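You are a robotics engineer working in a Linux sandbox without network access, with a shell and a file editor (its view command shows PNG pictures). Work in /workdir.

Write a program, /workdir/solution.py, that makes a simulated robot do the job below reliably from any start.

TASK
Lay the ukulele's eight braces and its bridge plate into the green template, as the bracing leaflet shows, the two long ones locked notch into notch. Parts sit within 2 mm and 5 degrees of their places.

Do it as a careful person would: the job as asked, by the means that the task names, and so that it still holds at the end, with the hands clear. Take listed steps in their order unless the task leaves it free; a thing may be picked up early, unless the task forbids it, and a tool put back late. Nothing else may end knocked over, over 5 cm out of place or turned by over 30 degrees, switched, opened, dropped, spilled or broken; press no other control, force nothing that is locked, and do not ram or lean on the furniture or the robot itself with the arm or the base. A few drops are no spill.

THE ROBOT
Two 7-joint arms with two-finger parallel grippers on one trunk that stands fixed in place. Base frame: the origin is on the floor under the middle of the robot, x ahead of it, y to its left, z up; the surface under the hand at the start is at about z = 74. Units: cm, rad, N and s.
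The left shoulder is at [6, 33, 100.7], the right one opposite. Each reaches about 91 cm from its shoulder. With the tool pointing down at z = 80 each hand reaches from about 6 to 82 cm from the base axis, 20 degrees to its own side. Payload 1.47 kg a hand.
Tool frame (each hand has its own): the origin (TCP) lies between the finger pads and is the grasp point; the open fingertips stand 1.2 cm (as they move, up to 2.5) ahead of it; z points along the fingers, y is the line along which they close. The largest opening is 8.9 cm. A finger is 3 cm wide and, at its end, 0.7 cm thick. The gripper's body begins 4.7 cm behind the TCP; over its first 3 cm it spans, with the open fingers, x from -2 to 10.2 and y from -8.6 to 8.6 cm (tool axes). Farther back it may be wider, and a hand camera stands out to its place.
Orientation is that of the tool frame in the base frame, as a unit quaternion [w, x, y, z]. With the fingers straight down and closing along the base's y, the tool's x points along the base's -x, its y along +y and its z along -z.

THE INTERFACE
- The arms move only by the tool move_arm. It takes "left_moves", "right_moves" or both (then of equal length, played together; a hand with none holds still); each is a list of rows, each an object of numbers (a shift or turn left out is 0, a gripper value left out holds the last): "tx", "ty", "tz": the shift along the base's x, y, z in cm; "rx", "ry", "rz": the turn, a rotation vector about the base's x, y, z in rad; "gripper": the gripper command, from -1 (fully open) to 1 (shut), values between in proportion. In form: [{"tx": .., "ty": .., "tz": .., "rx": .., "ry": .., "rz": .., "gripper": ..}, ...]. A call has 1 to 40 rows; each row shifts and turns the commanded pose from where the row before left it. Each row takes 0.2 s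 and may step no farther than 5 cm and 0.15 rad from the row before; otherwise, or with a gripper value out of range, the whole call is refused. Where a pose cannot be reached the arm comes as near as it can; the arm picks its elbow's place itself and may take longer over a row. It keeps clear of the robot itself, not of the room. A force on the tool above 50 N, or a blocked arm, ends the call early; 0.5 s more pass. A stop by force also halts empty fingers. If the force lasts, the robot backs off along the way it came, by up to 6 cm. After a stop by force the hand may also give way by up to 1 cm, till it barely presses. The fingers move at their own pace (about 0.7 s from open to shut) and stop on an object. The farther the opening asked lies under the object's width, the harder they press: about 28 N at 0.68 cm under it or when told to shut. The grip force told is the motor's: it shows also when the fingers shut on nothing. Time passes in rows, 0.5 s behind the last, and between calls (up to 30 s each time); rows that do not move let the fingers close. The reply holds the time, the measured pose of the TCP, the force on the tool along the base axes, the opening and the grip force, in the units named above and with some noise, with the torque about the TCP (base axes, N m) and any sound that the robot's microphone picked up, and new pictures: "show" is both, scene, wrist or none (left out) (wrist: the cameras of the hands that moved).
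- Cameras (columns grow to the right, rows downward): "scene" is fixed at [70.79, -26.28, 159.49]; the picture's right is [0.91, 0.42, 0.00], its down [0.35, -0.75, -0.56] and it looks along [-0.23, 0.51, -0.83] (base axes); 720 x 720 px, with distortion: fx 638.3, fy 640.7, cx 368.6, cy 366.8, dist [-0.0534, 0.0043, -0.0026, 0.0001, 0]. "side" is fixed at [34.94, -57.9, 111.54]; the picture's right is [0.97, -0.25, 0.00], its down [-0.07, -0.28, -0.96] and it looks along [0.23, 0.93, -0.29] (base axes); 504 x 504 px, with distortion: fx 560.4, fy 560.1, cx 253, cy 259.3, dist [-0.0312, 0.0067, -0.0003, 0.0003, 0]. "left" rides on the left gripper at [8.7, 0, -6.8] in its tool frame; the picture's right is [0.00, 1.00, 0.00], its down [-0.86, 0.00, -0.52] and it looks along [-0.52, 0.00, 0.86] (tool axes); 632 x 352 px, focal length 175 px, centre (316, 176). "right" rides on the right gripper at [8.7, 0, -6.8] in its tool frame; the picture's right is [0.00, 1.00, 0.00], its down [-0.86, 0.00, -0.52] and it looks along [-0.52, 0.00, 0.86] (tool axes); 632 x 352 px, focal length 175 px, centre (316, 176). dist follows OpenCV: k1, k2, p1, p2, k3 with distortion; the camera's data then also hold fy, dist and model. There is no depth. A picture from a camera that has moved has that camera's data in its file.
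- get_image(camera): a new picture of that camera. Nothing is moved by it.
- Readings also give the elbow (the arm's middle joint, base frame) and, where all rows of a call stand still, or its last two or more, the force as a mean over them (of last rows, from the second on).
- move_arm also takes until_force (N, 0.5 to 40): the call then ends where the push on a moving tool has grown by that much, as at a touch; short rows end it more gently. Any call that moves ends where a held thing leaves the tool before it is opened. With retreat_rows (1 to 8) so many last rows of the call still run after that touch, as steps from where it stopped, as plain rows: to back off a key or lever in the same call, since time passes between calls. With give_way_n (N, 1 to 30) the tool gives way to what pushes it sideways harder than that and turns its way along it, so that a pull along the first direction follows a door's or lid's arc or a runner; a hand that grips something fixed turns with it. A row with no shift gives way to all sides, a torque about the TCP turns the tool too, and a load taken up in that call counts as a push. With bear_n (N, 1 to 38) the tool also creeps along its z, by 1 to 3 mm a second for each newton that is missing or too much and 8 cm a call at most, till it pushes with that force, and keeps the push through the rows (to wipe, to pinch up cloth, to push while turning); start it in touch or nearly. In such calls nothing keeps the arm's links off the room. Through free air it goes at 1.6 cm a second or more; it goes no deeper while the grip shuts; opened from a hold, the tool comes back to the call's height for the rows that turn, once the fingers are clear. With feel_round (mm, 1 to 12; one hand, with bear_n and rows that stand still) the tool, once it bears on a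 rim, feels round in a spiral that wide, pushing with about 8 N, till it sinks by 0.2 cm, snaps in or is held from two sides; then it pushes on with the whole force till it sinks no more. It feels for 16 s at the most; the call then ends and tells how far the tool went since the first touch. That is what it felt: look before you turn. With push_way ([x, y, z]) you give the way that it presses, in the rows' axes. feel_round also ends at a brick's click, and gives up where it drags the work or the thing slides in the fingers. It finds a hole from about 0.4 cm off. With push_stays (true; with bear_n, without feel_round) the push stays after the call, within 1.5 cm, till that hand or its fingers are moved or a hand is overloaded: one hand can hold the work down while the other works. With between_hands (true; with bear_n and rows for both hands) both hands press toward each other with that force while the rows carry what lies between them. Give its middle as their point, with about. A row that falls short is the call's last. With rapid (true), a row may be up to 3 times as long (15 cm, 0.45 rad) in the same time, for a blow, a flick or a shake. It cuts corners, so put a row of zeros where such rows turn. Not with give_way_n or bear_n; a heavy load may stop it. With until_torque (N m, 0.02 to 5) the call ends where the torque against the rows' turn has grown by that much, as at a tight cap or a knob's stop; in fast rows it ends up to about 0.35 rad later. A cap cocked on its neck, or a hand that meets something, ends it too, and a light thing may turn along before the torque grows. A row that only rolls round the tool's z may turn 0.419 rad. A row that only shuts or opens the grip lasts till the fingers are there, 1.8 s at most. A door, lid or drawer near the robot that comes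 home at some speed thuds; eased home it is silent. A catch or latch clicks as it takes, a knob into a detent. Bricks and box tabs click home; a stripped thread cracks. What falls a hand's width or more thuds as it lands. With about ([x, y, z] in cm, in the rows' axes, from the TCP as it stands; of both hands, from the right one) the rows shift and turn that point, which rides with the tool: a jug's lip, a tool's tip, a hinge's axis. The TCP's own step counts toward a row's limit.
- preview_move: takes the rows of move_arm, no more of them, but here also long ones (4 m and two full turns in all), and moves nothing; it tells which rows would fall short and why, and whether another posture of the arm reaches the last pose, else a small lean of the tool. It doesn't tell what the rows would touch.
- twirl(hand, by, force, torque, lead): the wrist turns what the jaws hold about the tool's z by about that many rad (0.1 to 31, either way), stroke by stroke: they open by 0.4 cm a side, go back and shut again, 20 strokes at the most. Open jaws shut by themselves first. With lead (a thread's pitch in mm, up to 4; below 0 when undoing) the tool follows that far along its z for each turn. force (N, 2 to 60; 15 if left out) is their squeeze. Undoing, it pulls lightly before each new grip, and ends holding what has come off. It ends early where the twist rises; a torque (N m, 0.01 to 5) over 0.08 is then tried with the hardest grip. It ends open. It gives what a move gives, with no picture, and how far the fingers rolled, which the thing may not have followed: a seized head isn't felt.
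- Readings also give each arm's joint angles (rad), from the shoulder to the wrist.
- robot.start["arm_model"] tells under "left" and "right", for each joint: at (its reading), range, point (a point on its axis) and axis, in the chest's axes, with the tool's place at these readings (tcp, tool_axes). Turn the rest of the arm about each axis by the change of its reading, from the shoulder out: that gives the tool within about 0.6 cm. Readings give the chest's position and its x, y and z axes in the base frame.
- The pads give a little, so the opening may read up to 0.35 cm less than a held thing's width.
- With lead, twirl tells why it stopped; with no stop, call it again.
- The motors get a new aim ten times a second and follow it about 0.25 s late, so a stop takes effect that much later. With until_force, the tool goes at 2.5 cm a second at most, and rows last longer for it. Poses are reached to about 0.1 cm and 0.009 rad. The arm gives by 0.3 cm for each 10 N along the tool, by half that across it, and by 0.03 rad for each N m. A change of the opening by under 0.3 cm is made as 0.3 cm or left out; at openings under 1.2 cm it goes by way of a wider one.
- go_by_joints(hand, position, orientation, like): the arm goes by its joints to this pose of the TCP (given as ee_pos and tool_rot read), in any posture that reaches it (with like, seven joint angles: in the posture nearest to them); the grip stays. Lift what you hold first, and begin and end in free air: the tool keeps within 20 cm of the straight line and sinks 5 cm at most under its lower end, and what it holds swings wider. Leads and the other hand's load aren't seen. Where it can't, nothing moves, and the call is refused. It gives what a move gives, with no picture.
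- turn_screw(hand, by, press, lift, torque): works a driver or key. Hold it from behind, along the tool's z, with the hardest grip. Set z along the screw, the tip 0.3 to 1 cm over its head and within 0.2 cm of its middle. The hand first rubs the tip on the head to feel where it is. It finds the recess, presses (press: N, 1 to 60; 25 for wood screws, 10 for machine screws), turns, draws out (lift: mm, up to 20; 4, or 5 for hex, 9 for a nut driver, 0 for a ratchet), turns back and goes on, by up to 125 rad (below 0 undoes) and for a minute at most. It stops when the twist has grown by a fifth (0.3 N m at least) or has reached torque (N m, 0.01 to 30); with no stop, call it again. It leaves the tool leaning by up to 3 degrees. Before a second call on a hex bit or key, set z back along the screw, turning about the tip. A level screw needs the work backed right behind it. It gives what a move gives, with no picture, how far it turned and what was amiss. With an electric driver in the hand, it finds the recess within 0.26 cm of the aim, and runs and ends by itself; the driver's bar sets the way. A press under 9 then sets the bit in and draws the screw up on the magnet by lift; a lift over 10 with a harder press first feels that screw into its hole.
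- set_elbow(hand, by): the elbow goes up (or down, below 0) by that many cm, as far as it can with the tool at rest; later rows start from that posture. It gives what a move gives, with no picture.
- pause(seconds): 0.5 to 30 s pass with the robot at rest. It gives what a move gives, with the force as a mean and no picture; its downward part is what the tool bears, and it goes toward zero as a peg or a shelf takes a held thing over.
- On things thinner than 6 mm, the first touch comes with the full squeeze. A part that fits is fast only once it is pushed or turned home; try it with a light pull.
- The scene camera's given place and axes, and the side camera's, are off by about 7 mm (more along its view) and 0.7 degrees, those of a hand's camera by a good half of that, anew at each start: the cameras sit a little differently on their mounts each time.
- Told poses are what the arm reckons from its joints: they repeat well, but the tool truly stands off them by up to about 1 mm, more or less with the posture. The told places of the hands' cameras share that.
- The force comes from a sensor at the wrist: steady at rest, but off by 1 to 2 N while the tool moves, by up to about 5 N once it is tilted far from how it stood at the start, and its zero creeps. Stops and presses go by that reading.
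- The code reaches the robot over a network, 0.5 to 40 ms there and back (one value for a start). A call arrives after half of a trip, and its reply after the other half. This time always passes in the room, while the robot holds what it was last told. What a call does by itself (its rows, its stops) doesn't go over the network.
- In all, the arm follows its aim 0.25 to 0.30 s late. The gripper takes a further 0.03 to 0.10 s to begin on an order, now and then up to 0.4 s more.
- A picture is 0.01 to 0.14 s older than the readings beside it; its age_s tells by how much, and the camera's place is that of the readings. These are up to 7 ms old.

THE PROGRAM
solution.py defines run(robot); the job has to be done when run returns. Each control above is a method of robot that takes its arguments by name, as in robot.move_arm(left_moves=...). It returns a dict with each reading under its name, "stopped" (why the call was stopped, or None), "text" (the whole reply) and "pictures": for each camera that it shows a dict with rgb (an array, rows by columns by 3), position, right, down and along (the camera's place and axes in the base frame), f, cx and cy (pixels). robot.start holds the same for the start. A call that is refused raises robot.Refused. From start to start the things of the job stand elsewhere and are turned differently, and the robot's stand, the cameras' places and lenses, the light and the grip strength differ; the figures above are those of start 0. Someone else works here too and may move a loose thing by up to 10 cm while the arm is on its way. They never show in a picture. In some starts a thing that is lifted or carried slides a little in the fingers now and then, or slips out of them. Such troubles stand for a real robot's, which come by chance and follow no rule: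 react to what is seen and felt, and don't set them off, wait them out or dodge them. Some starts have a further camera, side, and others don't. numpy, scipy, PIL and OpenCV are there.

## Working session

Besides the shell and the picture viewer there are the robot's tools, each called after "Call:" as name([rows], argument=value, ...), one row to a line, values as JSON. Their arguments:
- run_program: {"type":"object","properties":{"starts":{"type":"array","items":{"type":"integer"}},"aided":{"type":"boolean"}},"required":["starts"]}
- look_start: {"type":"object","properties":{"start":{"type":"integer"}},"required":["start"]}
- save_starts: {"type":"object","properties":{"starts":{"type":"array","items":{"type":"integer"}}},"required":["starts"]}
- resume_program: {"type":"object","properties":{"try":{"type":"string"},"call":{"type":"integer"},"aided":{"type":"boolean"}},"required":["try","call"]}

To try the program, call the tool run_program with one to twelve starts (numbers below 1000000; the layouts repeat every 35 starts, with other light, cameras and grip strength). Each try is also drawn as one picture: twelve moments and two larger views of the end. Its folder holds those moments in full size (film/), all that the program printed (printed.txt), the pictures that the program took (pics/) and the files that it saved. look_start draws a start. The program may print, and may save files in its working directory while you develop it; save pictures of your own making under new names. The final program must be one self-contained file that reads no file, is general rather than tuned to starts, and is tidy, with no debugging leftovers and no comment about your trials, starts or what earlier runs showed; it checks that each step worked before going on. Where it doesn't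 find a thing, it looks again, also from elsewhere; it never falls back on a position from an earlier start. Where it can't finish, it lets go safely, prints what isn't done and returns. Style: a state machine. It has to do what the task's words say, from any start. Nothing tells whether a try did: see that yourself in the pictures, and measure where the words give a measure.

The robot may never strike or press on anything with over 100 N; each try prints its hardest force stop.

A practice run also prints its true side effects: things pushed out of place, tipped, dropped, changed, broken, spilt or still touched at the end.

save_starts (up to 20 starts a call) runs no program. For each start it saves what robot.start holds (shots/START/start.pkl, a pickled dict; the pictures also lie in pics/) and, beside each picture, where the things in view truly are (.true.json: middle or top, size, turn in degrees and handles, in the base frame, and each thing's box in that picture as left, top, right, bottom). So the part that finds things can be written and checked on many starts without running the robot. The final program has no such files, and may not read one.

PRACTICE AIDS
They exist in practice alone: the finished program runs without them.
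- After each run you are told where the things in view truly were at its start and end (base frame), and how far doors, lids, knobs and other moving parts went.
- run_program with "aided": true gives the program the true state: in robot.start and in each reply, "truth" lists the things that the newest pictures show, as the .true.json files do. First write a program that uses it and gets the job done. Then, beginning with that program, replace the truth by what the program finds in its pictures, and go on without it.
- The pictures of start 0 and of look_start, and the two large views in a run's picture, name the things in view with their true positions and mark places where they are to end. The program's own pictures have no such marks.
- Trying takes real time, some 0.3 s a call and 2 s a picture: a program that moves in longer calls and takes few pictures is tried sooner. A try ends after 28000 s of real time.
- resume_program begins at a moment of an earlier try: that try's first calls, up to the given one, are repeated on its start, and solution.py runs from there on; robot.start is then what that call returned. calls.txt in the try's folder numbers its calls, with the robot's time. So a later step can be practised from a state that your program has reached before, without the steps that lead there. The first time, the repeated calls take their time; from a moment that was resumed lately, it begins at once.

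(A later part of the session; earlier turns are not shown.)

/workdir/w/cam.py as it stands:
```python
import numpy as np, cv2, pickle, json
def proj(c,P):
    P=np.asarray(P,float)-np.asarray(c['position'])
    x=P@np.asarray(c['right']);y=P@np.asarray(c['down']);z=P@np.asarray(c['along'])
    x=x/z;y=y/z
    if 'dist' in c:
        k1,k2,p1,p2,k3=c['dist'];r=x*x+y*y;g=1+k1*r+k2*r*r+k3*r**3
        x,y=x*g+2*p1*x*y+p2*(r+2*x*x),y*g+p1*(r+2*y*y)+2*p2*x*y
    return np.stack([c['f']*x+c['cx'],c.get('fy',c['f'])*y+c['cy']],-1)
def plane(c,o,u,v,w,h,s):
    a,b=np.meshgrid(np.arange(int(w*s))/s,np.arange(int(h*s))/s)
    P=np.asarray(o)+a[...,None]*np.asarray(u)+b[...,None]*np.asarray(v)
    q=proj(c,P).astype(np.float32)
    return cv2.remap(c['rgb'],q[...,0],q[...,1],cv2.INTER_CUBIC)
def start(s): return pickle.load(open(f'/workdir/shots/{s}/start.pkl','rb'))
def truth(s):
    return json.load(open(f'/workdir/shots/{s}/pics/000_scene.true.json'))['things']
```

View /workdir/w/a.png

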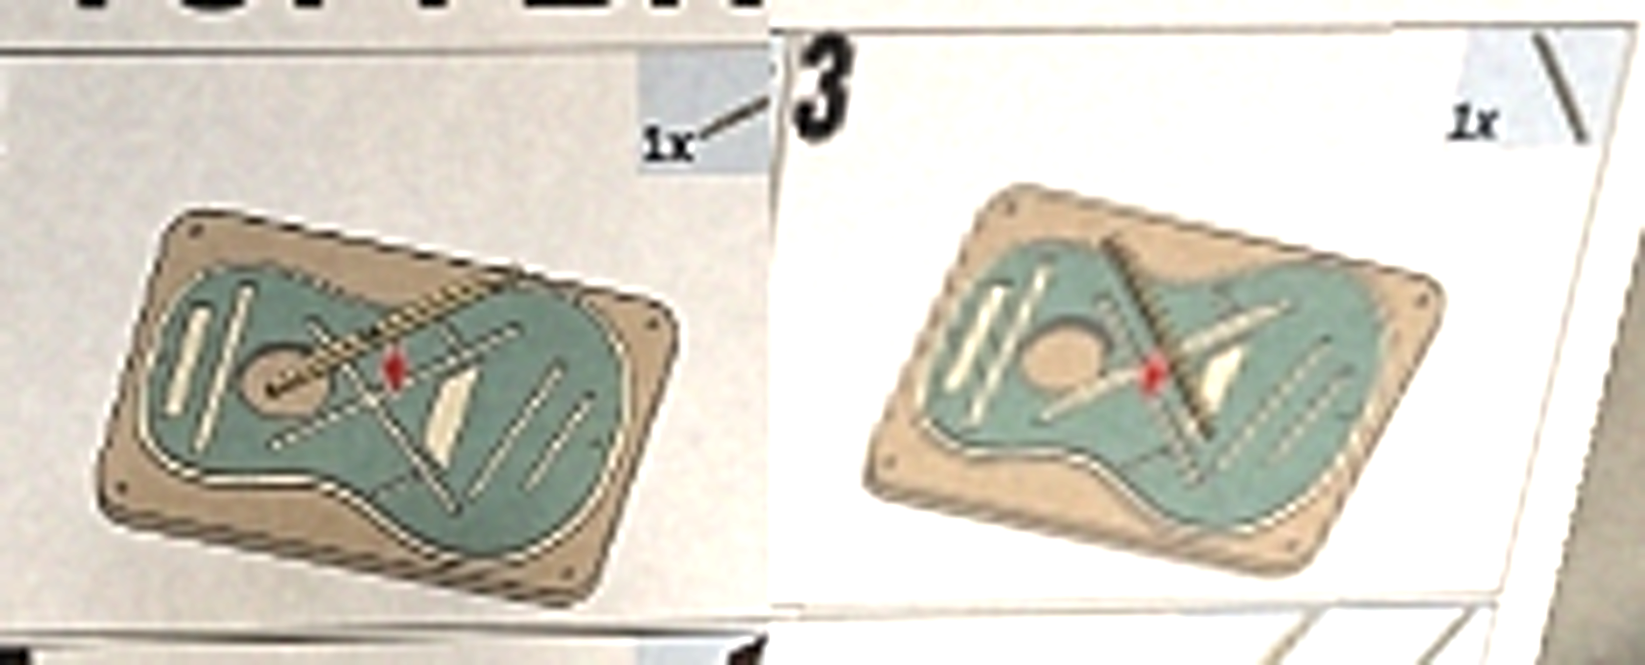

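View /workdir/w/b.png

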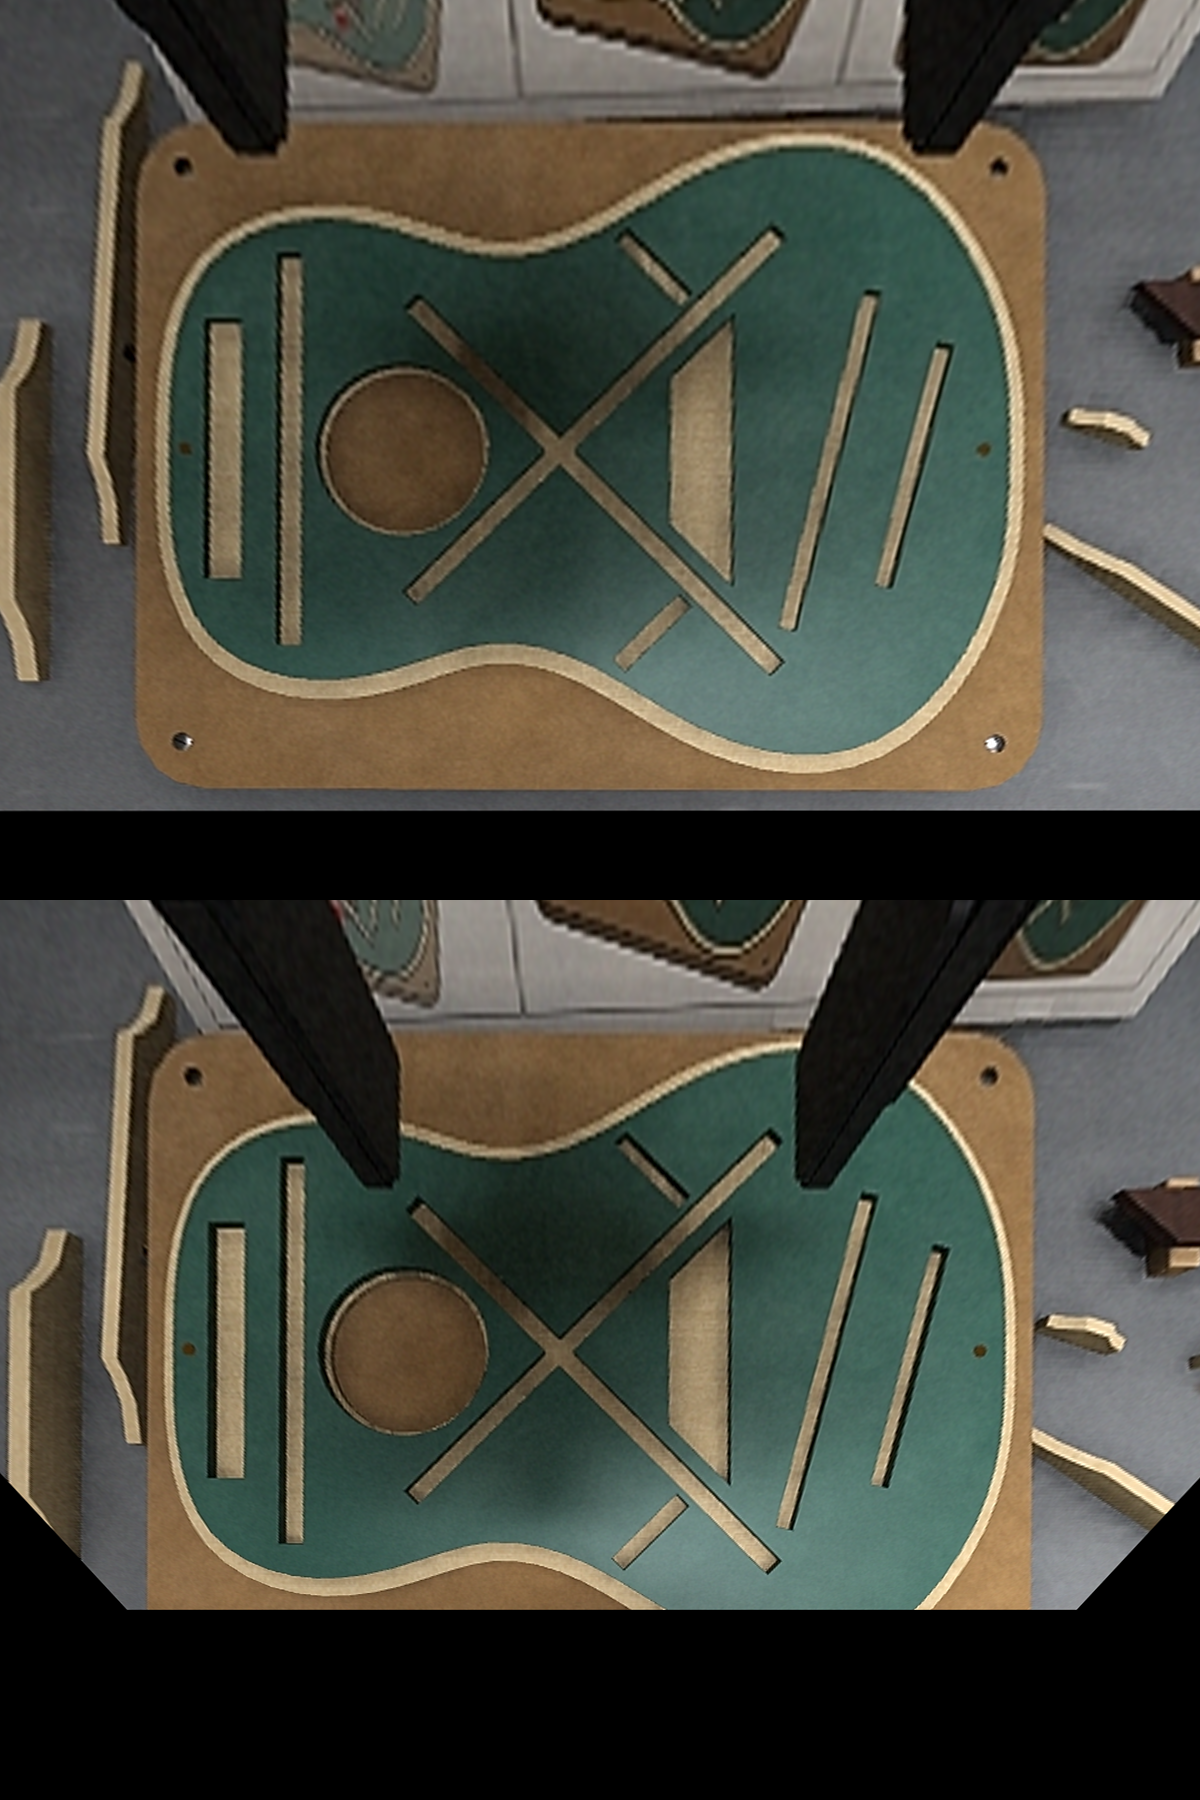

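```bash
cd /workdir; cat > w/xbase.py <<'E'
import numpy as np, pickle, os, time
from scipy.spatial.transform import Rotation as Rot
DOWN=np.array([[-1.,0,0],[0,1,0],[0,0,-1]])
def Rz(a): return Rot.from_rotvec([0,0,a]).as_matrix()
def Ry(a): return Rot.from_rotvec([0,a,0]).as_matrix()
def Rx(a): return Rot.from_rotvec([a,0,0]).as_matrix()
rad=np.radians
class X:
    def __init__(s,robot):
        s.r=robot; s.last=robot.start; s.log=[]; s.yaw={'left':0.,'right':0.}
    def pose(s,h):
        q=s.last[h+'_tool_rot']
        return np.array(s.last[h+'_ee_pos']),Rot.from_quat([q[1],q[2],q[3],q[0]]).as_matrix()
    def go(s,h,p,yaw,pitch=0,roll=0,grip=None,show=None,tag='',step=4.,**k):
        p0,R0=s.pose(h); y0=s.yaw[h]; yaw=rad(yaw)
        T0=Rot.from_matrix((Rz(y0)@DOWN).T@R0).as_rotvec(); T1=np.array([rad(roll),rad(pitch),0])
        d=np.array(p)-p0
        n=max(1,int(np.ceil(max(np.linalg.norm(d)/step,(abs(yaw-y0)+np.linalg.norm(T1-T0))/.14))))
        Rs=[Rz(y0+(yaw-y0)*t)@DOWN@Rot.from_rotvec(T0+(T1-T0)*t).as_matrix() for t in np.linspace(0,1,n+1)]
        rows=[dict(zip(['tx','ty','tz','rx','ry','rz'],map(float,np.r_[d/n,Rot.from_matrix(b@a.T).as_rotvec()]))) for a,b in zip(Rs,Rs[1:])]
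        if grip is not None: rows[0]['gripper']=grip
        while len(rows)>40:
            s.r.move_arm(**{h+'_moves':rows[:40]},**k); rows=rows[40:]
        if show: k['show']=show; rows+= [{}] if len(rows)<40 else []
        s.last=s.r.move_arm(**{h+'_moves':rows},**k)
        s.yaw[h]=yaw
        s.rec(h,tag,np.array(p),Rs[-1])
        return s.last
    def rec(s,h,tag,p=None,R=None):
        l=s.last
        e='' if p is None else f"{np.round(s.pose(h)[0]-p,2)} {np.round(Rot.from_matrix(s.pose(h)[1]@R.T).as_rotvec(),3)}"
        print(tag,l['time'],l[h+'_ee_pos'],e,l[h+'_ft_force'],l[h+'_opening'],l[h+'_joint angles'],l[h+'_elbow'],(l['stopped'] or '')[:20])
        s.log.append((tag,dict(l)))
    def save(s):
        pickle.dump(s.log,open('log.pkl','wb'))
E
cat w/xbase.py > solution.py; cat >> solution.py <<'E'
def run(robot):
    x=X(robot)
    try:
        L='left';R='right'
        x.go(R,[40,-25,102],30,tag='park')
        x.go(L,[50,35,100],-45,tag='a')
        i=0
        for p,yaw,pi,ro in [([62,24,92],-45,0,0),([64,20,84],-45,0,0),([62,20,84],-90,0,0),([62,30,83],-90,0,0),([62,12,83],-90,0,0),([60,28,92],-90,20,0),([58,24,84],-135,0,0),([58,24,84],-180,0,0),([56,35,82],-180,0,0),([56,14,82],-180,0,0),([58,24,90],-180,0,15),([58,28,84],-225,0,0),([62,28,84],-270,0,0),([62,40,83],-270,0,0),([62,28,92],-270,20,0),([64,28,84],-315,0,0)]:
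            x.go(L,p,yaw,pi,ro,show='wrist',tag=f'c{i}'); i+=1
        x.go(L,[60,28,86],-180,grip=1,tag='a')
        for tag,p,z in [('table',[44,28],74),('board',[51,33],75.8),('green',[58,28.5+2],76),('green2',[68,26],76),('green3',[55,12.5],76),('pocket',[62,19.9],76),('hole',[62,31.8],75.8)]:
            x.go(L,p+[z+4],-180,tag='a')
            x.go(L,p+[z+1.5],-180,step=.12,until_force=2,tag=tag)
            x.go(L,p+[81],-180,tag='a')
        x.go(L,[62,28,81],-135,tag='f')
        for d in ([.03,0,0,0],)*4+([-.03,0,0,0],)*5+([0,.03,0,0],)*4+([0,-.05,0,0],)*4+([0,0,0,.002],)*4+([0,0,0,-.002],)*4+([0,0,-.05,0],)*4+([0,0,0,0],)*2:
            x.last=robot.move_arm(left_moves=[dict(zip(['tx','ty','tz','rz'],d))]); print(d,x.last['left_ee_pos'],x.last['left_tool_rot'],x.last['left_joint angles'])
        x.go(L,[50,20,90],-90,grip=0.55,tag='a')
        x.go(L,[40,10,84],-90,tag='a')
        x.go(R,[40,-8,82],90,-45,tag='seeleft',show='wrist')
        x.last=robot.get_image(camera='side'); x.log.append(('side',dict(x.last)))
        x.go(R,[40,-12,86],90,tag='a')
        x.go(L,[40,40,95],-90,tag='a',grip=-1)
        x.go(R,[55.4,-1.1,80],146,tag='a')
        x.go(R,[55.4,-1.1,78],146,tag='ltb_a',show='wrist')
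        x.go(R,[55.4,-1.1,80],146,tag='a')
        x.go(R,[62,-5.4,80],9+20,tag='a')
        x.go(R,[62,-5.4,77.5],9+20,tag='fb_a',show='wrist')
        x.go(R,[62,-4.2,81],45,tag='a')
        x.go(R,[68,-4.2,79],45,tag='pl_a',show='wrist')
        x.go(R,[68.6,-4.2,80],92,tag='pl_b',show='wrist')
        x.go(R,[66,-4.2,81],182,tag='pl_c',show='wrist')
        x.go(R,[45,-15,95],90,tag='a')
        x.go(L,[38.3,18.7,82],-152,tag='a')
        x.go(L,[38.3,18.7,78],-152,tag='stb',show='wrist')
        x.go(L,[40,30,88],-150,tag='a')
        x.go(L,[40,49.5,82],-107,tag='a')
        x.go(L,[40,49.5,78],-107,tag='nb',show='wrist')
        x.go(L,[45,45,86],-270,tag='a')
        x.go(L,[50.7,54,79],-270,tag='lcb',show='wrist')
        x.go(L,[60.4,49,80],-270,tag='tb',show='wrist')
        x.go(L,[68,44,81],-270,tag='ucb0',show='wrist')
        x.go(L,[60,40,90],-90,tag='a')
        x.go(L,[68,44,81],-90,tag='ucb1',show='wrist')
        x.go(L,[68,41,84],-90,tag='ucb2',show='wrist')
        x.go(L,[55,45,95],-90,20,tag='sv',show='wrist')
    finally:
        x.save()
E
```

```text
(no output)
```

Call:
run_program(starts=[0])

```text
start 0: the program crashed; ended at 108 s after 76 calls; force stops 0; side effects: none; picture: runs/004_start0/film.png
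truly, at the start (base frame, cm): lower cross brace middle [50.7, 55.6, 74.7], turned 7.0 degrees; upper cross brace middle [69.0, 45.0, 74.7], turned -3.0 degrees; transverse bar middle [60.4, 49.0, 74.8], turned 0.0 degrees; neck brace middle [40.0, 49.5, 74.4], turned -17.0 degrees; long tone bar middle [55.4, -1.1, 74.6], turned -124.0 degrees; short tone bar middle [38.3, 18.7, 74.6], turned 118.0 degrees; finger brace middle [62.7, -5.4, 74.5], turned 99.0 degrees; finger brace middle [63.7, 1.9, 74.5], turned 72.0 degrees; bridge plate middle [68.6, -4.2, 75.0], turned 2.0 degrees; white plug middle [52.0, -18.4, 74.5], turned 90.0 degrees; white plug middle [52.0, -22.6, 74.5], turned 90.0 degrees; plate rest middle [68.6, -4.2, 74.4], turned -88.0 degrees; white lead middle [62.0, -20.4, 74.2]; yellow plug middle [48.9, -31.9, 74.5], turned 0.0 degrees; yellow plug middle [53.1, -31.9, 74.5], turned 0.0 degrees
truly, at the end (base frame, cm): lower cross brace middle [50.7, 55.6, 74.7], turned 7.0 degrees; upper cross brace middle [69.0, 45.0, 74.7], turned -3.0 degrees; transverse bar middle [60.4, 49.0, 74.8], turned 0.0 degrees; neck brace middle [40.0, 49.5, 74.4], turned -17.0 degrees; long tone bar middle [55.4, -1.1, 74.6], turned -124.0 degrees; short tone bar middle [38.3, 18.7, 74.6], turned 118.0 degrees; finger brace middle [62.7, -5.4, 74.5], turned 99.0 degrees; finger brace middle [63.7, 1.9, 74.5], turned 72.0 degrees; bridge plate middle [68.6, -4.2, 75.0], turned 2.0 degrees; white plug middle [52.0, -18.4, 74.5], turned 90.0 degrees; white plug middle [52.0, -22.6, 74.5], turned 90.0 degrees; yellow plug middle [48.9, -31.9, 74.5], turned 0.0 degrees; white lead middle [62.0, -20.4, 74.2]; plate rest middle [68.6, -4.2, 74.4], turned -88.0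 degrees
.03] [0.001, 0.923, 0.385, -0.002] [-0.361, 0.565, 0.513, 1.824, -0.354, 0.846, 1.114]
[0, 0, 0, 0.002] [62.08, 27.9, 81.03] [0.001, 0.923, 0.385, -0.002] [-0.361, 0.565, 0.513, 1.824, -0.354, 0.846, 1.114]
[0, 0, 0, -0.002] [62.08, 27.9, 81.03] [0.001, 0.923, 0.385, -0.002] [-0.361, 0.565, 0.513, 1.824, -0.354, 0.846, 1.114]
[0, 0, 0, -0.002] [62.08, 27.9, 81.03] [0.001, 0.923, 0.385, -0.002] [-0.361, 0.565, 0.513, 1.824, -0.354, 0.846, 1.114]
[0, 0, 0, -0.002] [62.08, 27.9, 81.04] [0.001, 0.925, 0.381, -0.002] [-0.363, 0.565, 0.513, 1.824, -0.354, 0.848, 1.105]
[0, 0, 0, -0.002] [62.08, 27.9, 81.02] [0.001, 0.925, 0.381, -0.002] [-0.363, 0.565, 0.513, 1.824, -0.354, 0.848, 1.105]
[0, 0, -0.05, 0] [62.08, 27.9, 81.03] [0.001, 0.925, 0.381, -0.002] [-0.363, 0.565, 0.513, 1.824, -0.354, 0.848, 1.105]
[0, 0, -0.05, 0] [62.08, 27.9, 81.03] [0.001, 0.925, 0.381, -0.002] [-0.363, 0.565, 0.513, 1.824, -0.354, 0.848, 1.105]
[0, 0, -0.05, 0] [62.09, 27.9, 80.91] [0.001, 0.925, 0.381, -0.002] [-0.363, 0.567, 0.513, 1.824, -0.356, 0.845, 1.105]
[0, 0, -0.05, 0] [62.09, 27.9, 80.92] [0.001, 0.925, 0.381, -0.002] [-0.363, 0.567, 0.513, 1.824, -0.356, 0.845, 1.105]
[0, 0, 0, 0] [62.09, 27.9, 80.92] [0.001, 0.925, 0.381, -0.002] [-0.363, 0.567, 0.513, 1.824, -0.356, 0.845, 1.105]
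[0, 0, 0, 0] [62.09, 27.9, 80.92] [0.001, 0.925, 0.381, -0.002] [-0.363, 0.567, 0.513, 1.824, -0.356, 0.845, 1.105]
a 102.9 [49.89, 20.03, 89.85] [-0.11  0.03 -0.15] [ 0.003 -0.003  0.006] [0.0, 0.2, 0.3] 2.0 [-0.288, 0.049, 0.581, 2.201, -0.04, 0.897, 1.894] [12.39, 31.91, 129.69] 
a 104.2 [40.09, 9.91, 84.1] [ 0.09 -0.09  0.1 ] [ 0.004 -0.001 -0.001] [0.0, -0.1, 0.4] 2.0 [-0.12, 0.014, 0.717, 2.429, -0.021, 0.703, 2.182] [10.8, 30.1, 129.88] 
seeleft 107.6 [39.97, -13.85, 89.01] [-0.03 -5.85  7.01] [-0.273  0.049 -0.365] [0.1, 0.3, 0.4] 8.88 [1.848, -2.016, -1.278, 2.646, -1.587, 1.59, -3.067] [18.29, -57.67, 89.52] 
Traceback (most recent call last):
  File "solution.py", line 57, in run
    x.go(R,[40,-12,86],90,tag='a')
    ~~~~^^^^^^^^^^^^^^^^^^^^^^^^^^
  File "solution.py", line 15, in go
    p0,R0=s.pose(h); y0=s.yaw[h]; yaw=rad(yaw)
          ~~~~~~^^^
  File "solution.py", line 12, in pose
    q=s.last[h+'_tool_rot']
      ~~~~~~^^^^^^^^^^^^^^^
KeyError: 'right_tool_rot'
```

```bash
cd /workdir/runs/004_start0; cut -c1-200 printed.txt | head -75
```

```text
park 2.5 [39.99, -24.83, 101.95] [-0.01  0.17 -0.05] [-0.002  0.001 -0.002] [0.1, 0.4, 0.1] 8.88 [1.131, -0.609, -0.707, 2.292, -0.393, 1.356, -3.056] [3.3, -46.71, 127.0] 
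a 4.3 [49.99, 34.98, 100.1] [-0.01 -0.02  0.1 ] [-0.002 -0.006 -0.   ] [-0.1, -0.1, 0.6] 8.88 [-0.501, -0.134, 0.431, 2.077, 0.063, 1.182, 2.258] [7.8, 31.5, 130.4] 
c0 6.2 [61.94, 23.94, 91.9] [-0.06 -0.06 -0.1 ] [0.003 0.003 0.004] [0.0, -0.2, 0.4] 8.88 [-0.267, 0.41, 0.506, 1.698, -0.222, 1.094, 2.665] [22.0, 34.7, 125.7] 
c1 7.6 [64.04, 20.01, 83.98] [ 0.04  0.01 -0.02] [ 0.003  0.003 -0.003] [0.2, 0.1, 0.1] 8.88 [-0.173, 0.609, 0.482, 1.646, -0.33, 0.972, 2.777] [26.71, 34.09, 122.08] 
c2 9.5 [62.03, 20.03, 84.08] [0.03 0.03 0.08] [-0.006  0.006 -0.003] [-0.3, -0.2, 0.2] 8.88 [-0.321, 0.59, 0.649, 1.74, -0.415, 0.958, 2.061] [25.8, 36.19, 122.71] 
c3 11.0 [61.95, 30.01, 82.91] [-0.05  0.01 -0.09] [ 0.    -0.003  0.006] [-0.2, 0.0, 0.3] 8.88 [-0.473, 0.541, 0.6, 1.829, -0.386, 0.887, 1.883] [24.11, 38.91, 123.59] 
c4 12.8 [62.01, 11.97, 83.03] [ 0.01 -0.03  0.03] [ 0.    -0.003 -0.003] [-0.2, -0.2, 0.2] 8.88 [-0.143, 0.674, 0.628, 1.635, -0.459, 0.981, 2.21] [27.79, 33.0, 120.89] 
c5 14.5 [59.98, 28.1, 92.05] [-0.02  0.1   0.05] [0.001 0.002 0.003] [1.5, -0.4, 0.1] 8.88 [-0.246, 0.389, 0.552, 1.738, -0.572, 1.234, 2.093] [21.49, 34.09, 126.1] 
c6 17.1 [58.05, 23.9, 83.97] [ 0.05 -0.1  -0.03] [-0.002 -0.001 -0.006] [-0.1, -0.2, 0.2] 8.88 [-0.515, 0.463, 0.75, 1.962, -0.407, 0.871, 1.232] [22.1, 37.98, 125.21] 
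c7 19.1 [58.03, 24.01, 84.02] [0.03 0.01 0.02] [-0.002 -0.     0.004] [0.0, 0.0, 0.4] 8.88 [-0.632, 0.522, 0.888, 1.955, -0.511, 0.906, 0.522] [22.5, 40.01, 124.51] 
c8 20.4 [55.92, 35.05, 82.08] [-0.08  0.05  0.08] [ 0.    -0.002  0.002] [0.2, -0.1, 0.4] 8.88 [-0.874, 0.463, 0.88, 2.087, -0.496, 0.808, 0.307] [19.39, 42.7, 125.41] 
c9 22.4 [55.94, 13.91, 81.94] [-0.06 -0.09 -0.06] [ 0.004  0.002 -0.006] [0.0, -0.2, 0.3] 8.88 [-0.407, 0.588, 0.862, 1.93, -0.576, 0.892, 0.747] [25.1, 36.89, 123.19] 
c10 23.9 [58.06, 24.05, 90.14] [0.06 0.05 0.14] [-0.005 -0.004 -0.003] [1.1, -0.2, 0.4] 8.88 [-0.435, 0.419, 0.81, 1.826, -0.592, 1.18, 0.618] [21.4, 36.0, 126.0] 
c11 26.3 [57.99, 27.96, 83.94] [-0.01 -0.04 -0.06] [ 0.006 -0.002  0.001] [-0.2, -0.1, 0.1] 8.88 [-0.787, 0.555, 0.984, 1.974, -0.588, 0.925, -0.283] [21.79, 42.61, 124.11] 
c12 28.2 [61.99, 28.04, 83.96] [-0.01  0.04 -0.04] [-0.004  0.004  0.003] [-0.2, 0.2, 0.8] 8.88 [-0.764, 0.756, 1.047, 1.775, -0.742, 1.066, -1.012] [25.01, 44.9, 120.19] 
c13 29.7 [62.01, 40.0, 82.93] [ 0.01  0.   -0.07] [ 0.001 -0.004 -0.003] [-0.2, -0.2, 0.1] 8.88 [-0.962, 0.77, 1.026, 1.778, -0.761, 1.044, -1.222] [22.51, 48.7, 119.89] 
c14 31.3 [62.0, 27.97, 92.12] [ 0.   -0.03  0.12] [0.002 0.006 0.   ] [-1.7, 1.2, 0.5] 8.88 [-1.016, 0.794, 1.278, 1.728, -0.454, 1.121, -1.239] [21.9, 49.01, 120.22] 
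c15 33.8 [64.03, 27.94, 84.03] [ 0.03 -0.06  0.03] [ 0.001 -0.002  0.   ] [0.0, -0.1, 0.4] 8.88 [-0.766, 0.894, 1.138, 1.67, -0.876, 1.173, -1.752] [26.82, 46.29, 117.4] 
a 37.8 [59.88, 27.97, 85.97] [-0.12 -0.03 -0.03] [ 0.004 -0.002 -0.   ] [0.0, 0.1, 0.4] 0.0 [-0.656, 0.508, 0.852, 1.883, -0.468, 0.96, 0.41] [22.09, 40.41, 124.58] 
a 39.3 [43.97, 28.06, 78.08] [-0.03  0.06  0.08] [ 0.004 -0.004 -0.002] [-0.4, 0.1, -0.2] 0.0 [-0.92, 0.175, 1.012, 2.56, -0.319, 0.506, 0.365] [14.29, 36.5, 129.1] 
table 42.9 [44.01, 28.09, 76.45] [0.01 0.09 0.95] [-0.008  0.004 -0.002] [0.0, -0.3, 0.6] 0.0 [-0.855, 0.251, 0.922, 2.55, -0.424, 0.478, 0.431] [15.9, 38.11, 128.3] stopped in row 15 (l
a 43.8 [44.03, 27.97, 80.97] [ 0.03 -0.03 -0.03] [ 0.004 -0.002  0.008] [0.1, 0.3, 0.3] 0.0 [-1.011, 0.014, 1.143, 2.553, -0.03, 0.583, 0.164] [11.39, 32.6, 129.99] 
a 45.0 [50.97, 33.0, 79.75] [-0.03  0.   -0.05] [ 0.002  0.002 -0.   ] [0.3, -0.4, 0.3] 0.0 [-0.89, 0.353, 0.887, 2.297, -0.45, 0.668, 0.326] [17.5, 40.71, 127.09] 
board 48.5 [51.01, 33.04, 78.31] [0.01 0.04 1.01] [-0.004 -0.004 -0.002] [-0.3, 0.2, 0.7] 0.0 [-0.86, 0.389, 0.843, 2.302, -0.494, 0.63, 0.353] [18.29, 41.31, 126.5] stopped in row 15 (l
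a 49.3 [50.89, 33.01, 80.97] [-0.11  0.01 -0.03] [ 0.004  0.002 -0.   ] [0.3, 0.3, 0.3] 0.0 [-0.911, 0.312, 0.913, 2.299, -0.398, 0.689, 0.291] [16.72, 40.02, 127.59] 
a 50.2 [58.1, 30.52, 80.02] [0.1  0.02 0.02] [-0.004 -0.    -0.002] [-0.1, -0.2, 0.9] 0.0 [-0.674, 0.55, 0.773, 2.002, -0.525, 0.799, 0.403] [22.8, 41.71, 123.69] 
green 53.7 [58.04, 30.39, 78.7] [ 0.04 -0.11  1.2 ] [ 0.002  0.002 -0.002] [-0.1, 0.1, 0.8] 0.0 [-0.648, 0.571, 0.745, 2.005, -0.553, 0.777, 0.426] [23.4, 41.71, 123.31] stopped in row 15 (l
a 54.5 [57.95, 30.55, 80.96] [-0.05  0.05 -0.04] [ 0.002  0.    -0.002] [0.1, 0.1, 0.4] 0.0 [-0.677, 0.522, 0.78, 2.007, -0.504, 0.813, 0.393] [22.2, 41.29, 124.31] 
a 55.6 [68.07, 26.01, 80.04] [0.07 0.01 0.04] [-0.006 -0.     0.01 ] [0.0, 0.2, 0.6] 0.0 [-0.377, 0.829, 0.658, 1.497, -0.557, 1.005, 0.433] [29.91, 39.01, 117.4] 
green2 58.8 [68.13, 25.98, 78.72] [ 0.13 -0.02  1.22] [-0.006 -0.004 -0.002] [-0.3, 0.0, 0.9] 0.0 [-0.37, 0.85, 0.644, 1.503, -0.567, 0.979, 0.429] [30.2, 39.01, 116.91] stopped in row 13 (l
a 59.7 [67.98, 26.05, 80.97] [-0.02  0.05 -0.03] [ 0.002  0.    -0.   ] [0.0, -0.2, 0.8] 0.0 [-0.372, 0.81, 0.656, 1.497, -0.546, 1.023, 0.421] [29.61, 38.8, 117.9] 
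a 61.4 [54.85, 12.44, 80.07] [-0.15 -0.06  0.07] [ 0.004  0.    -0.002] [0.0, -0.1, 0.2] 0.0 [-0.297, 0.569, 0.757, 1.963, -0.536, 0.82, 0.759] [25.22, 35.11, 123.3] 
green3 64.5 [55.07, 12.51, 78.69] [0.07 0.01 1.19] [ 0.002  0.002 -0.002] [0.1, -0.1, 0.6] 0.0 [-0.279, 0.599, 0.731, 1.958, -0.559, 0.798, 0.77] [26.01, 35.11, 122.69] stopped in row 13 (l
a 65.4 [54.98, 12.43, 80.97] [-0.02 -0.07 -0.03] [ 0.002 -0.004  0.006] [0.1, -0.3, 0.4] 0.0 [-0.3, 0.548, 0.763, 1.962, -0.513, 0.829, 0.752] [24.69, 35.01, 123.7] 
a 66.6 [62.05, 19.91, 79.98] [ 0.05  0.01 -0.02] [-0.006  0.006 -0.002] [-0.3, -0.4, 0.2] 0.0 [-0.349, 0.682, 0.681, 1.756, -0.525, 0.897, 0.559] [27.5, 37.3, 120.8] 
pocket 70.5 [62.03, 19.91, 78.32] [0.03 0.01 0.82] [ 0.    -0.004 -0.   ] [0.2, 0.0, 0.3] 0.0 [-0.33, 0.705, 0.654, 1.768, -0.552, 0.855, 0.579] [28.0, 37.21, 120.31] stopped in row 17 (l
a 71.5 [62.02, 19.95, 80.96] [ 0.02  0.05 -0.04] [ 0.    -0.002 -0.   ] [0.0, -0.1, 0.3] 0.0 [-0.347, 0.658, 0.679, 1.759, -0.511, 0.908, 0.553] [26.99, 37.1, 121.4] 
a 72.7 [61.98, 31.92, 79.8] [-0.02  0.12  0.  ] [0.004 0.    0.002] [0.2, 1.0, 0.6] 0.0 [-0.564, 0.63, 0.665, 1.834, -0.508, 0.853, 0.354] [25.08, 41.29, 121.89] 
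hole 75.5 [61.97, 31.71, 78.7] [-0.03 -0.09  1.4 ] [ 0.006  0.002 -0.   ] [0.0, -0.3, 0.6] 0.0 [-0.548, 0.651, 0.649, 1.834, -0.524, 0.836, 0.365] [25.62, 41.32, 121.5] stopped in row 11 (l
a 76.2 [61.9, 31.81, 80.95] [-0.1   0.01 -0.05] [-0.004  0.002  0.002] [-0.3, -0.3, 0.5] 0.0 [-0.572, 0.607, 0.675, 1.833, -0.482, 0.873, 0.335] [24.69, 41.1, 122.39] 
f 78.0 [62.12, 28.09, 81.03] [0.12 0.09 0.03] [-0.003  0.001  0.   ] [0.1, 0.0, 0.2] 0.0 [-0.367, 0.567, 0.513, 1.82, -0.354, 0.85, 1.107] [25.19, 37.62, 123.01] 
[0.03, 0, 0, 0] [62.1, 28.04, 81.04] [0.001, 0.925, 0.381, -0.002] [-0.367, 0.567, 0.515, 1.822, -0.356, 0.848, 1.103]
[0.03, 0, 0, 0] [62.11, 28.04, 81.04] [0.001, 0.925, 0.381, -0.002] [-0.367, 0.567, 0.515, 1.822, -0.356, 0.848, 1.103]
[0.03, 0, 0, 0] [62.16, 28.03, 81.03] [0.001, 0.925, 0.381, -0.002] [-0.367, 0.567, 0.515, 1.822, -0.356, 0.848, 1.103]
[0.03, 0, 0, 0] [62.25, 28.0, 81.0] [0.001, 0.925, 0.381, -0.002] [-0.363, 0.571, 0.513, 1.815, -0.356, 0.852, 1.103]
[-0.03, 0, 0, 0] [62.25, 28.0, 81.0] [0.001, 0.925, 0.381, -0.002] [-0.363, 0.571, 0.513, 1.815, -0.356, 0.852, 1.103]
[-0.03, 0, 0, 0] [62.18, 27.97, 81.03] [0.001, 0.925, 0.381, -0.002] [-0.365, 0.569, 0.515, 1.819, -0.356, 0.85, 1.105]
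[-0.03, 0, 0, 0] [62.18, 27.98, 81.02] [0.001, 0.925, 0.381, -0.002] [-0.365, 0.569, 0.515, 1.819, -0.356, 0.85, 1.105]
[-0.03, 0, 0, 0] [62.12, 28.05, 81.02] [0.001, 0.925, 0.381, -0.002] [-0.367, 0.567, 0.515, 1.822, -0.356, 0.848, 1.103]
[-0.03, 0, 0, 0] [62.11, 28.04, 81.02] [0.001, 0.925, 0.381, -0.002] [-0.367, 0.567, 0.515, 1.822, -0.356, 0.848, 1.103]
[0, 0.03, 0, 0] [62.11, 28.05, 81.02] [0.001, 0.925, 0.381, -0.002] [-0.367, 0.567, 0.515, 1.822, -0.356, 0.848, 1.103]
[0, 0.03, 0, 0] [62.11, 28.04, 81.02] [0.001, 0.925, 0.381, -0.002] [-0.367, 0.567, 0.515, 1.822, -0.356, 0.848, 1.103]
[0, 0.03, 0, 0] [62.09, 28.14, 81.01] [0.001, 0.925, 0.381, -0.002] [-0.368, 0.565, 0.515, 1.824, -0.354, 0.846, 1.101]
[0, 0.03, 0, 0] [62.08, 28.14, 81.01] [0.001, 0.925, 0.381, -0.002] [-0.368, 0.565, 0.515, 1.824, -0.354, 0.848, 1.101]
[0, -0.05, 0, 0] [62.08, 28.14, 81.01] [0.001, 0.925, 0.381, -0.002] [-0.368, 0.565, 0.515, 1.824, -0.354, 0.848, 1.101]
[0, -0.05, 0, 0] [62.12, 28.04, 81.03] [0.001, 0.925, 0.381, -0.002] [-0.365, 0.567, 0.515, 1.822, -0.356, 0.848, 1.103]
[0, -0.05, 0, 0] [62.04, 27.99, 81.02] [0.001, 0.925, 0.381, -0.002] [-0.367, 0.564, 0.515, 1.826, -0.354, 0.846, 1.103]
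[0, -0.05, 0, 0] [62.08, 27.9, 81.03] [0.001, 0.925, 0.381, -0.002] [-0.363, 0.565, 0.515, 1.822, -0.354, 0.848, 1.105]
[0, 0, 0, 0.002] [62.08, 27.9, 81.03] [0.001, 0.925, 0.381, -0.002] [-0.363, 0.565, 0.515, 1.824, -0.354, 0.848, 1.105]
[0, 0, 0, 0.002] [62.08, 27.9, 81.03] [0.001, 0.925, 0.381, -0.002] [-0.363, 0.565, 0.515, 1.824, -0.354, 0.848, 1.105]
[0, 0, 0, 0.002] [62.08, 27.9, 81.03] [0.001, 0.923, 0.385, -0.002] [-0.361, 0.565, 0.513, 1.824, -0.354, 0.846, 1.114]
[0, 0, 0, 0.002] [62.08, 27.9, 81.03] [0.001, 0.923, 0.385, -0.002] [-0.361, 0.565, 0.513, 1.824, -0.354, 0.846, 1.114]
[0, 0, 0, -0.002] [62.08, 27.9, 81.03] [0.001, 0.923, 0.385, -0.002] [-0.361, 0.565, 0.513, 1.824, -0.354, 0.846, 1.114]
[0, 0, 0, -0.002] [62.08, 27.9, 81.03] [0.001, 0.923, 0.385, -0.002] [-0.361, 0.565, 0.513, 1.824, -0.354, 0.846, 1.114]
[0, 0, 0, -0.002] [62.08, 27.9, 81.04] [0.001, 0.925, 0.381, -0.002] [-0.363, 0.565, 0.513, 1.824, -0.354, 0.848, 1.105]
[0, 0, 0, -0.002] [62.08, 27.9, 81.02] [0.001, 0.925, 0.381, -0.002] [-0.363, 0.565, 0.513, 1.824, -0.354, 0.848, 1.105]
[0, 0, -0.05, 0] [62.08, 27.9, 81.03] [0.001, 0.925, 0.381, -0.002] [-0.363, 0.565, 0.513, 1.824, -0.354, 0.848, 1.105]
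[0, 0, -0.05, 0] [62.08, 27.9, 81.03] [0.001, 0.925, 0.381, -0.002] [-0.363, 0.565, 0.513, 1.824, -0.354, 0.848, 1.105]
[0, 0, -0.05, 0] [62.09, 27.9, 80.91] [0.001, 0.925, 0.381, -0.002] [-0.363, 0.567, 0.513, 1.824, -0.356, 0.845, 1.105]
[0, 0, -0.05, 0] [62.09, 27.9, 80.92] [0.001, 0.925, 0.381, -0.002] [-0.363, 0.567, 0.513, 1.824, -0.356, 0.845, 1.105]
[0, 0, 0, 0] [62.09, 27.9, 80.92] [0.001, 0.925, 0.381, -0.002] [-0.363, 0.567, 0.513, 1.824, -0.356, 0.845, 1.105]
[0, 0, 0, 0] [62.09, 27.9, 80.92] [0.001, 0.925, 0.381, -0.002] [-0.363, 0.567, 0.513, 1.824, -0.356, 0.845, 1.105]
a 102.9 [49.89, 20.03, 89.85] [-0.11  0.03 -0.15] [ 0.003 -0.003  0.006] [0.0, 0.2, 0.3] 2.0 [-0.288, 0.049, 0.581, 2.201, -0.04, 0.897, 1.894] [12.39, 31.91, 129.69] 
a 104.2 [40.09, 9.91, 84.1] [ 0.09 -0.09  0.1 ] [ 0.004 -0.001 -0.001] [0.0, -0.1, 0.4] 2.0 [-0.12, 0.014, 0.717, 2.429, -0.021, 0.703, 2.182] [10.8, 30.1, 129.88] 
seeleft 107.6 [39.97, -13.85, 89.01] [-0.03 -5.85  7.01] [-0.273  0.049 -0.365] [0.1, 0.3, 0.4] 8.88 [1.848, -2.016, -1.278, 2.646, -1.587, 1.59, -3.067] [18.29, -57.67, 89.52] 
```

```bash
cd /workdir; cat > w/a.py <<'E'
import sys; sys.path.insert(0,'w')
from cam import *
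log=dict(pickle.load(open('runs/004_start0/log.pkl','rb')))
a=log['c8']['pictures']['left']['rgb']
b=a[40:200,170:410]
im=cv2.resize(b,None,fx=6,fy=6,interpolation=cv2.INTER_NEAREST)
cv2.imwrite('w/a.png',im[:,:,::-1])
np.set_printoptions(linewidth=250)
print(a[90,200:290].T)
print({k:v for k,v in log['c8']['pictures']['left'].items() if k!='rgb'})
E
python3 w/a.py
```

```text
[[ 95  96  94  95  91  92  94  95  93  88  94 150 142 143 137 134 136 134 134 140  43  47  44  42  45  46  43  43  43  42  43  45  46  45  46  44  47  47  45  42  49  33  13  69  99  98 100 104 109 119 125 130 125 129 127 133 130 127 121 121 116
  118 117 120  58  51  51  50  50  50  49  51  52  51  52  52  51  53  52  51  51  55  53  55  60  69  20 153 134 133]
 [ 70  70  70  72  69  68  67  69  68  65  74 132 124 125 121 117 116 116 117 133  50  65  67  64  64  66  60  61  63  64  66  66  65  64  66  65  68  67  64  60  67  46  18  65  90  84  85  88  92 102 108 110 105 111 108 114 111 108 103 104  99
  101 102 112  62  66  70  69  69  68  68  71  71  71  73  72  72  72  71  71  71  73  72  73  78  82  21 140 119 116]
 [ 43  45  46  46  41  41  42  46  45  39  46 100  92  93  90  87  87  85  89 110  36  55  57  58  59  60  55  54  55  56  57  59  57  56  59  57  60  60  56  52  58  37   8  48  68  61  64  66  70  79  80  82  78  82  80  85  82  79  77  79  74
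   75  76  88  49  58  64  65  64  62  62  64  65  65  66  66  65  67  65  64  66  69  68  70  73  75   6 117  91  88]]
{'position': array([64.51, 35.04, 88.89]), 'right': array([ 0.0024, -1.    ,  0.0011]), 'down': array([-0.8558, -0.0015,  0.5174]), 'along': array([-0.5174, -0.0022, -0.8558]), 'f': 175.0, 'cx': 316.0, 'cy': 176.0, 'age_s': 0.12}
```

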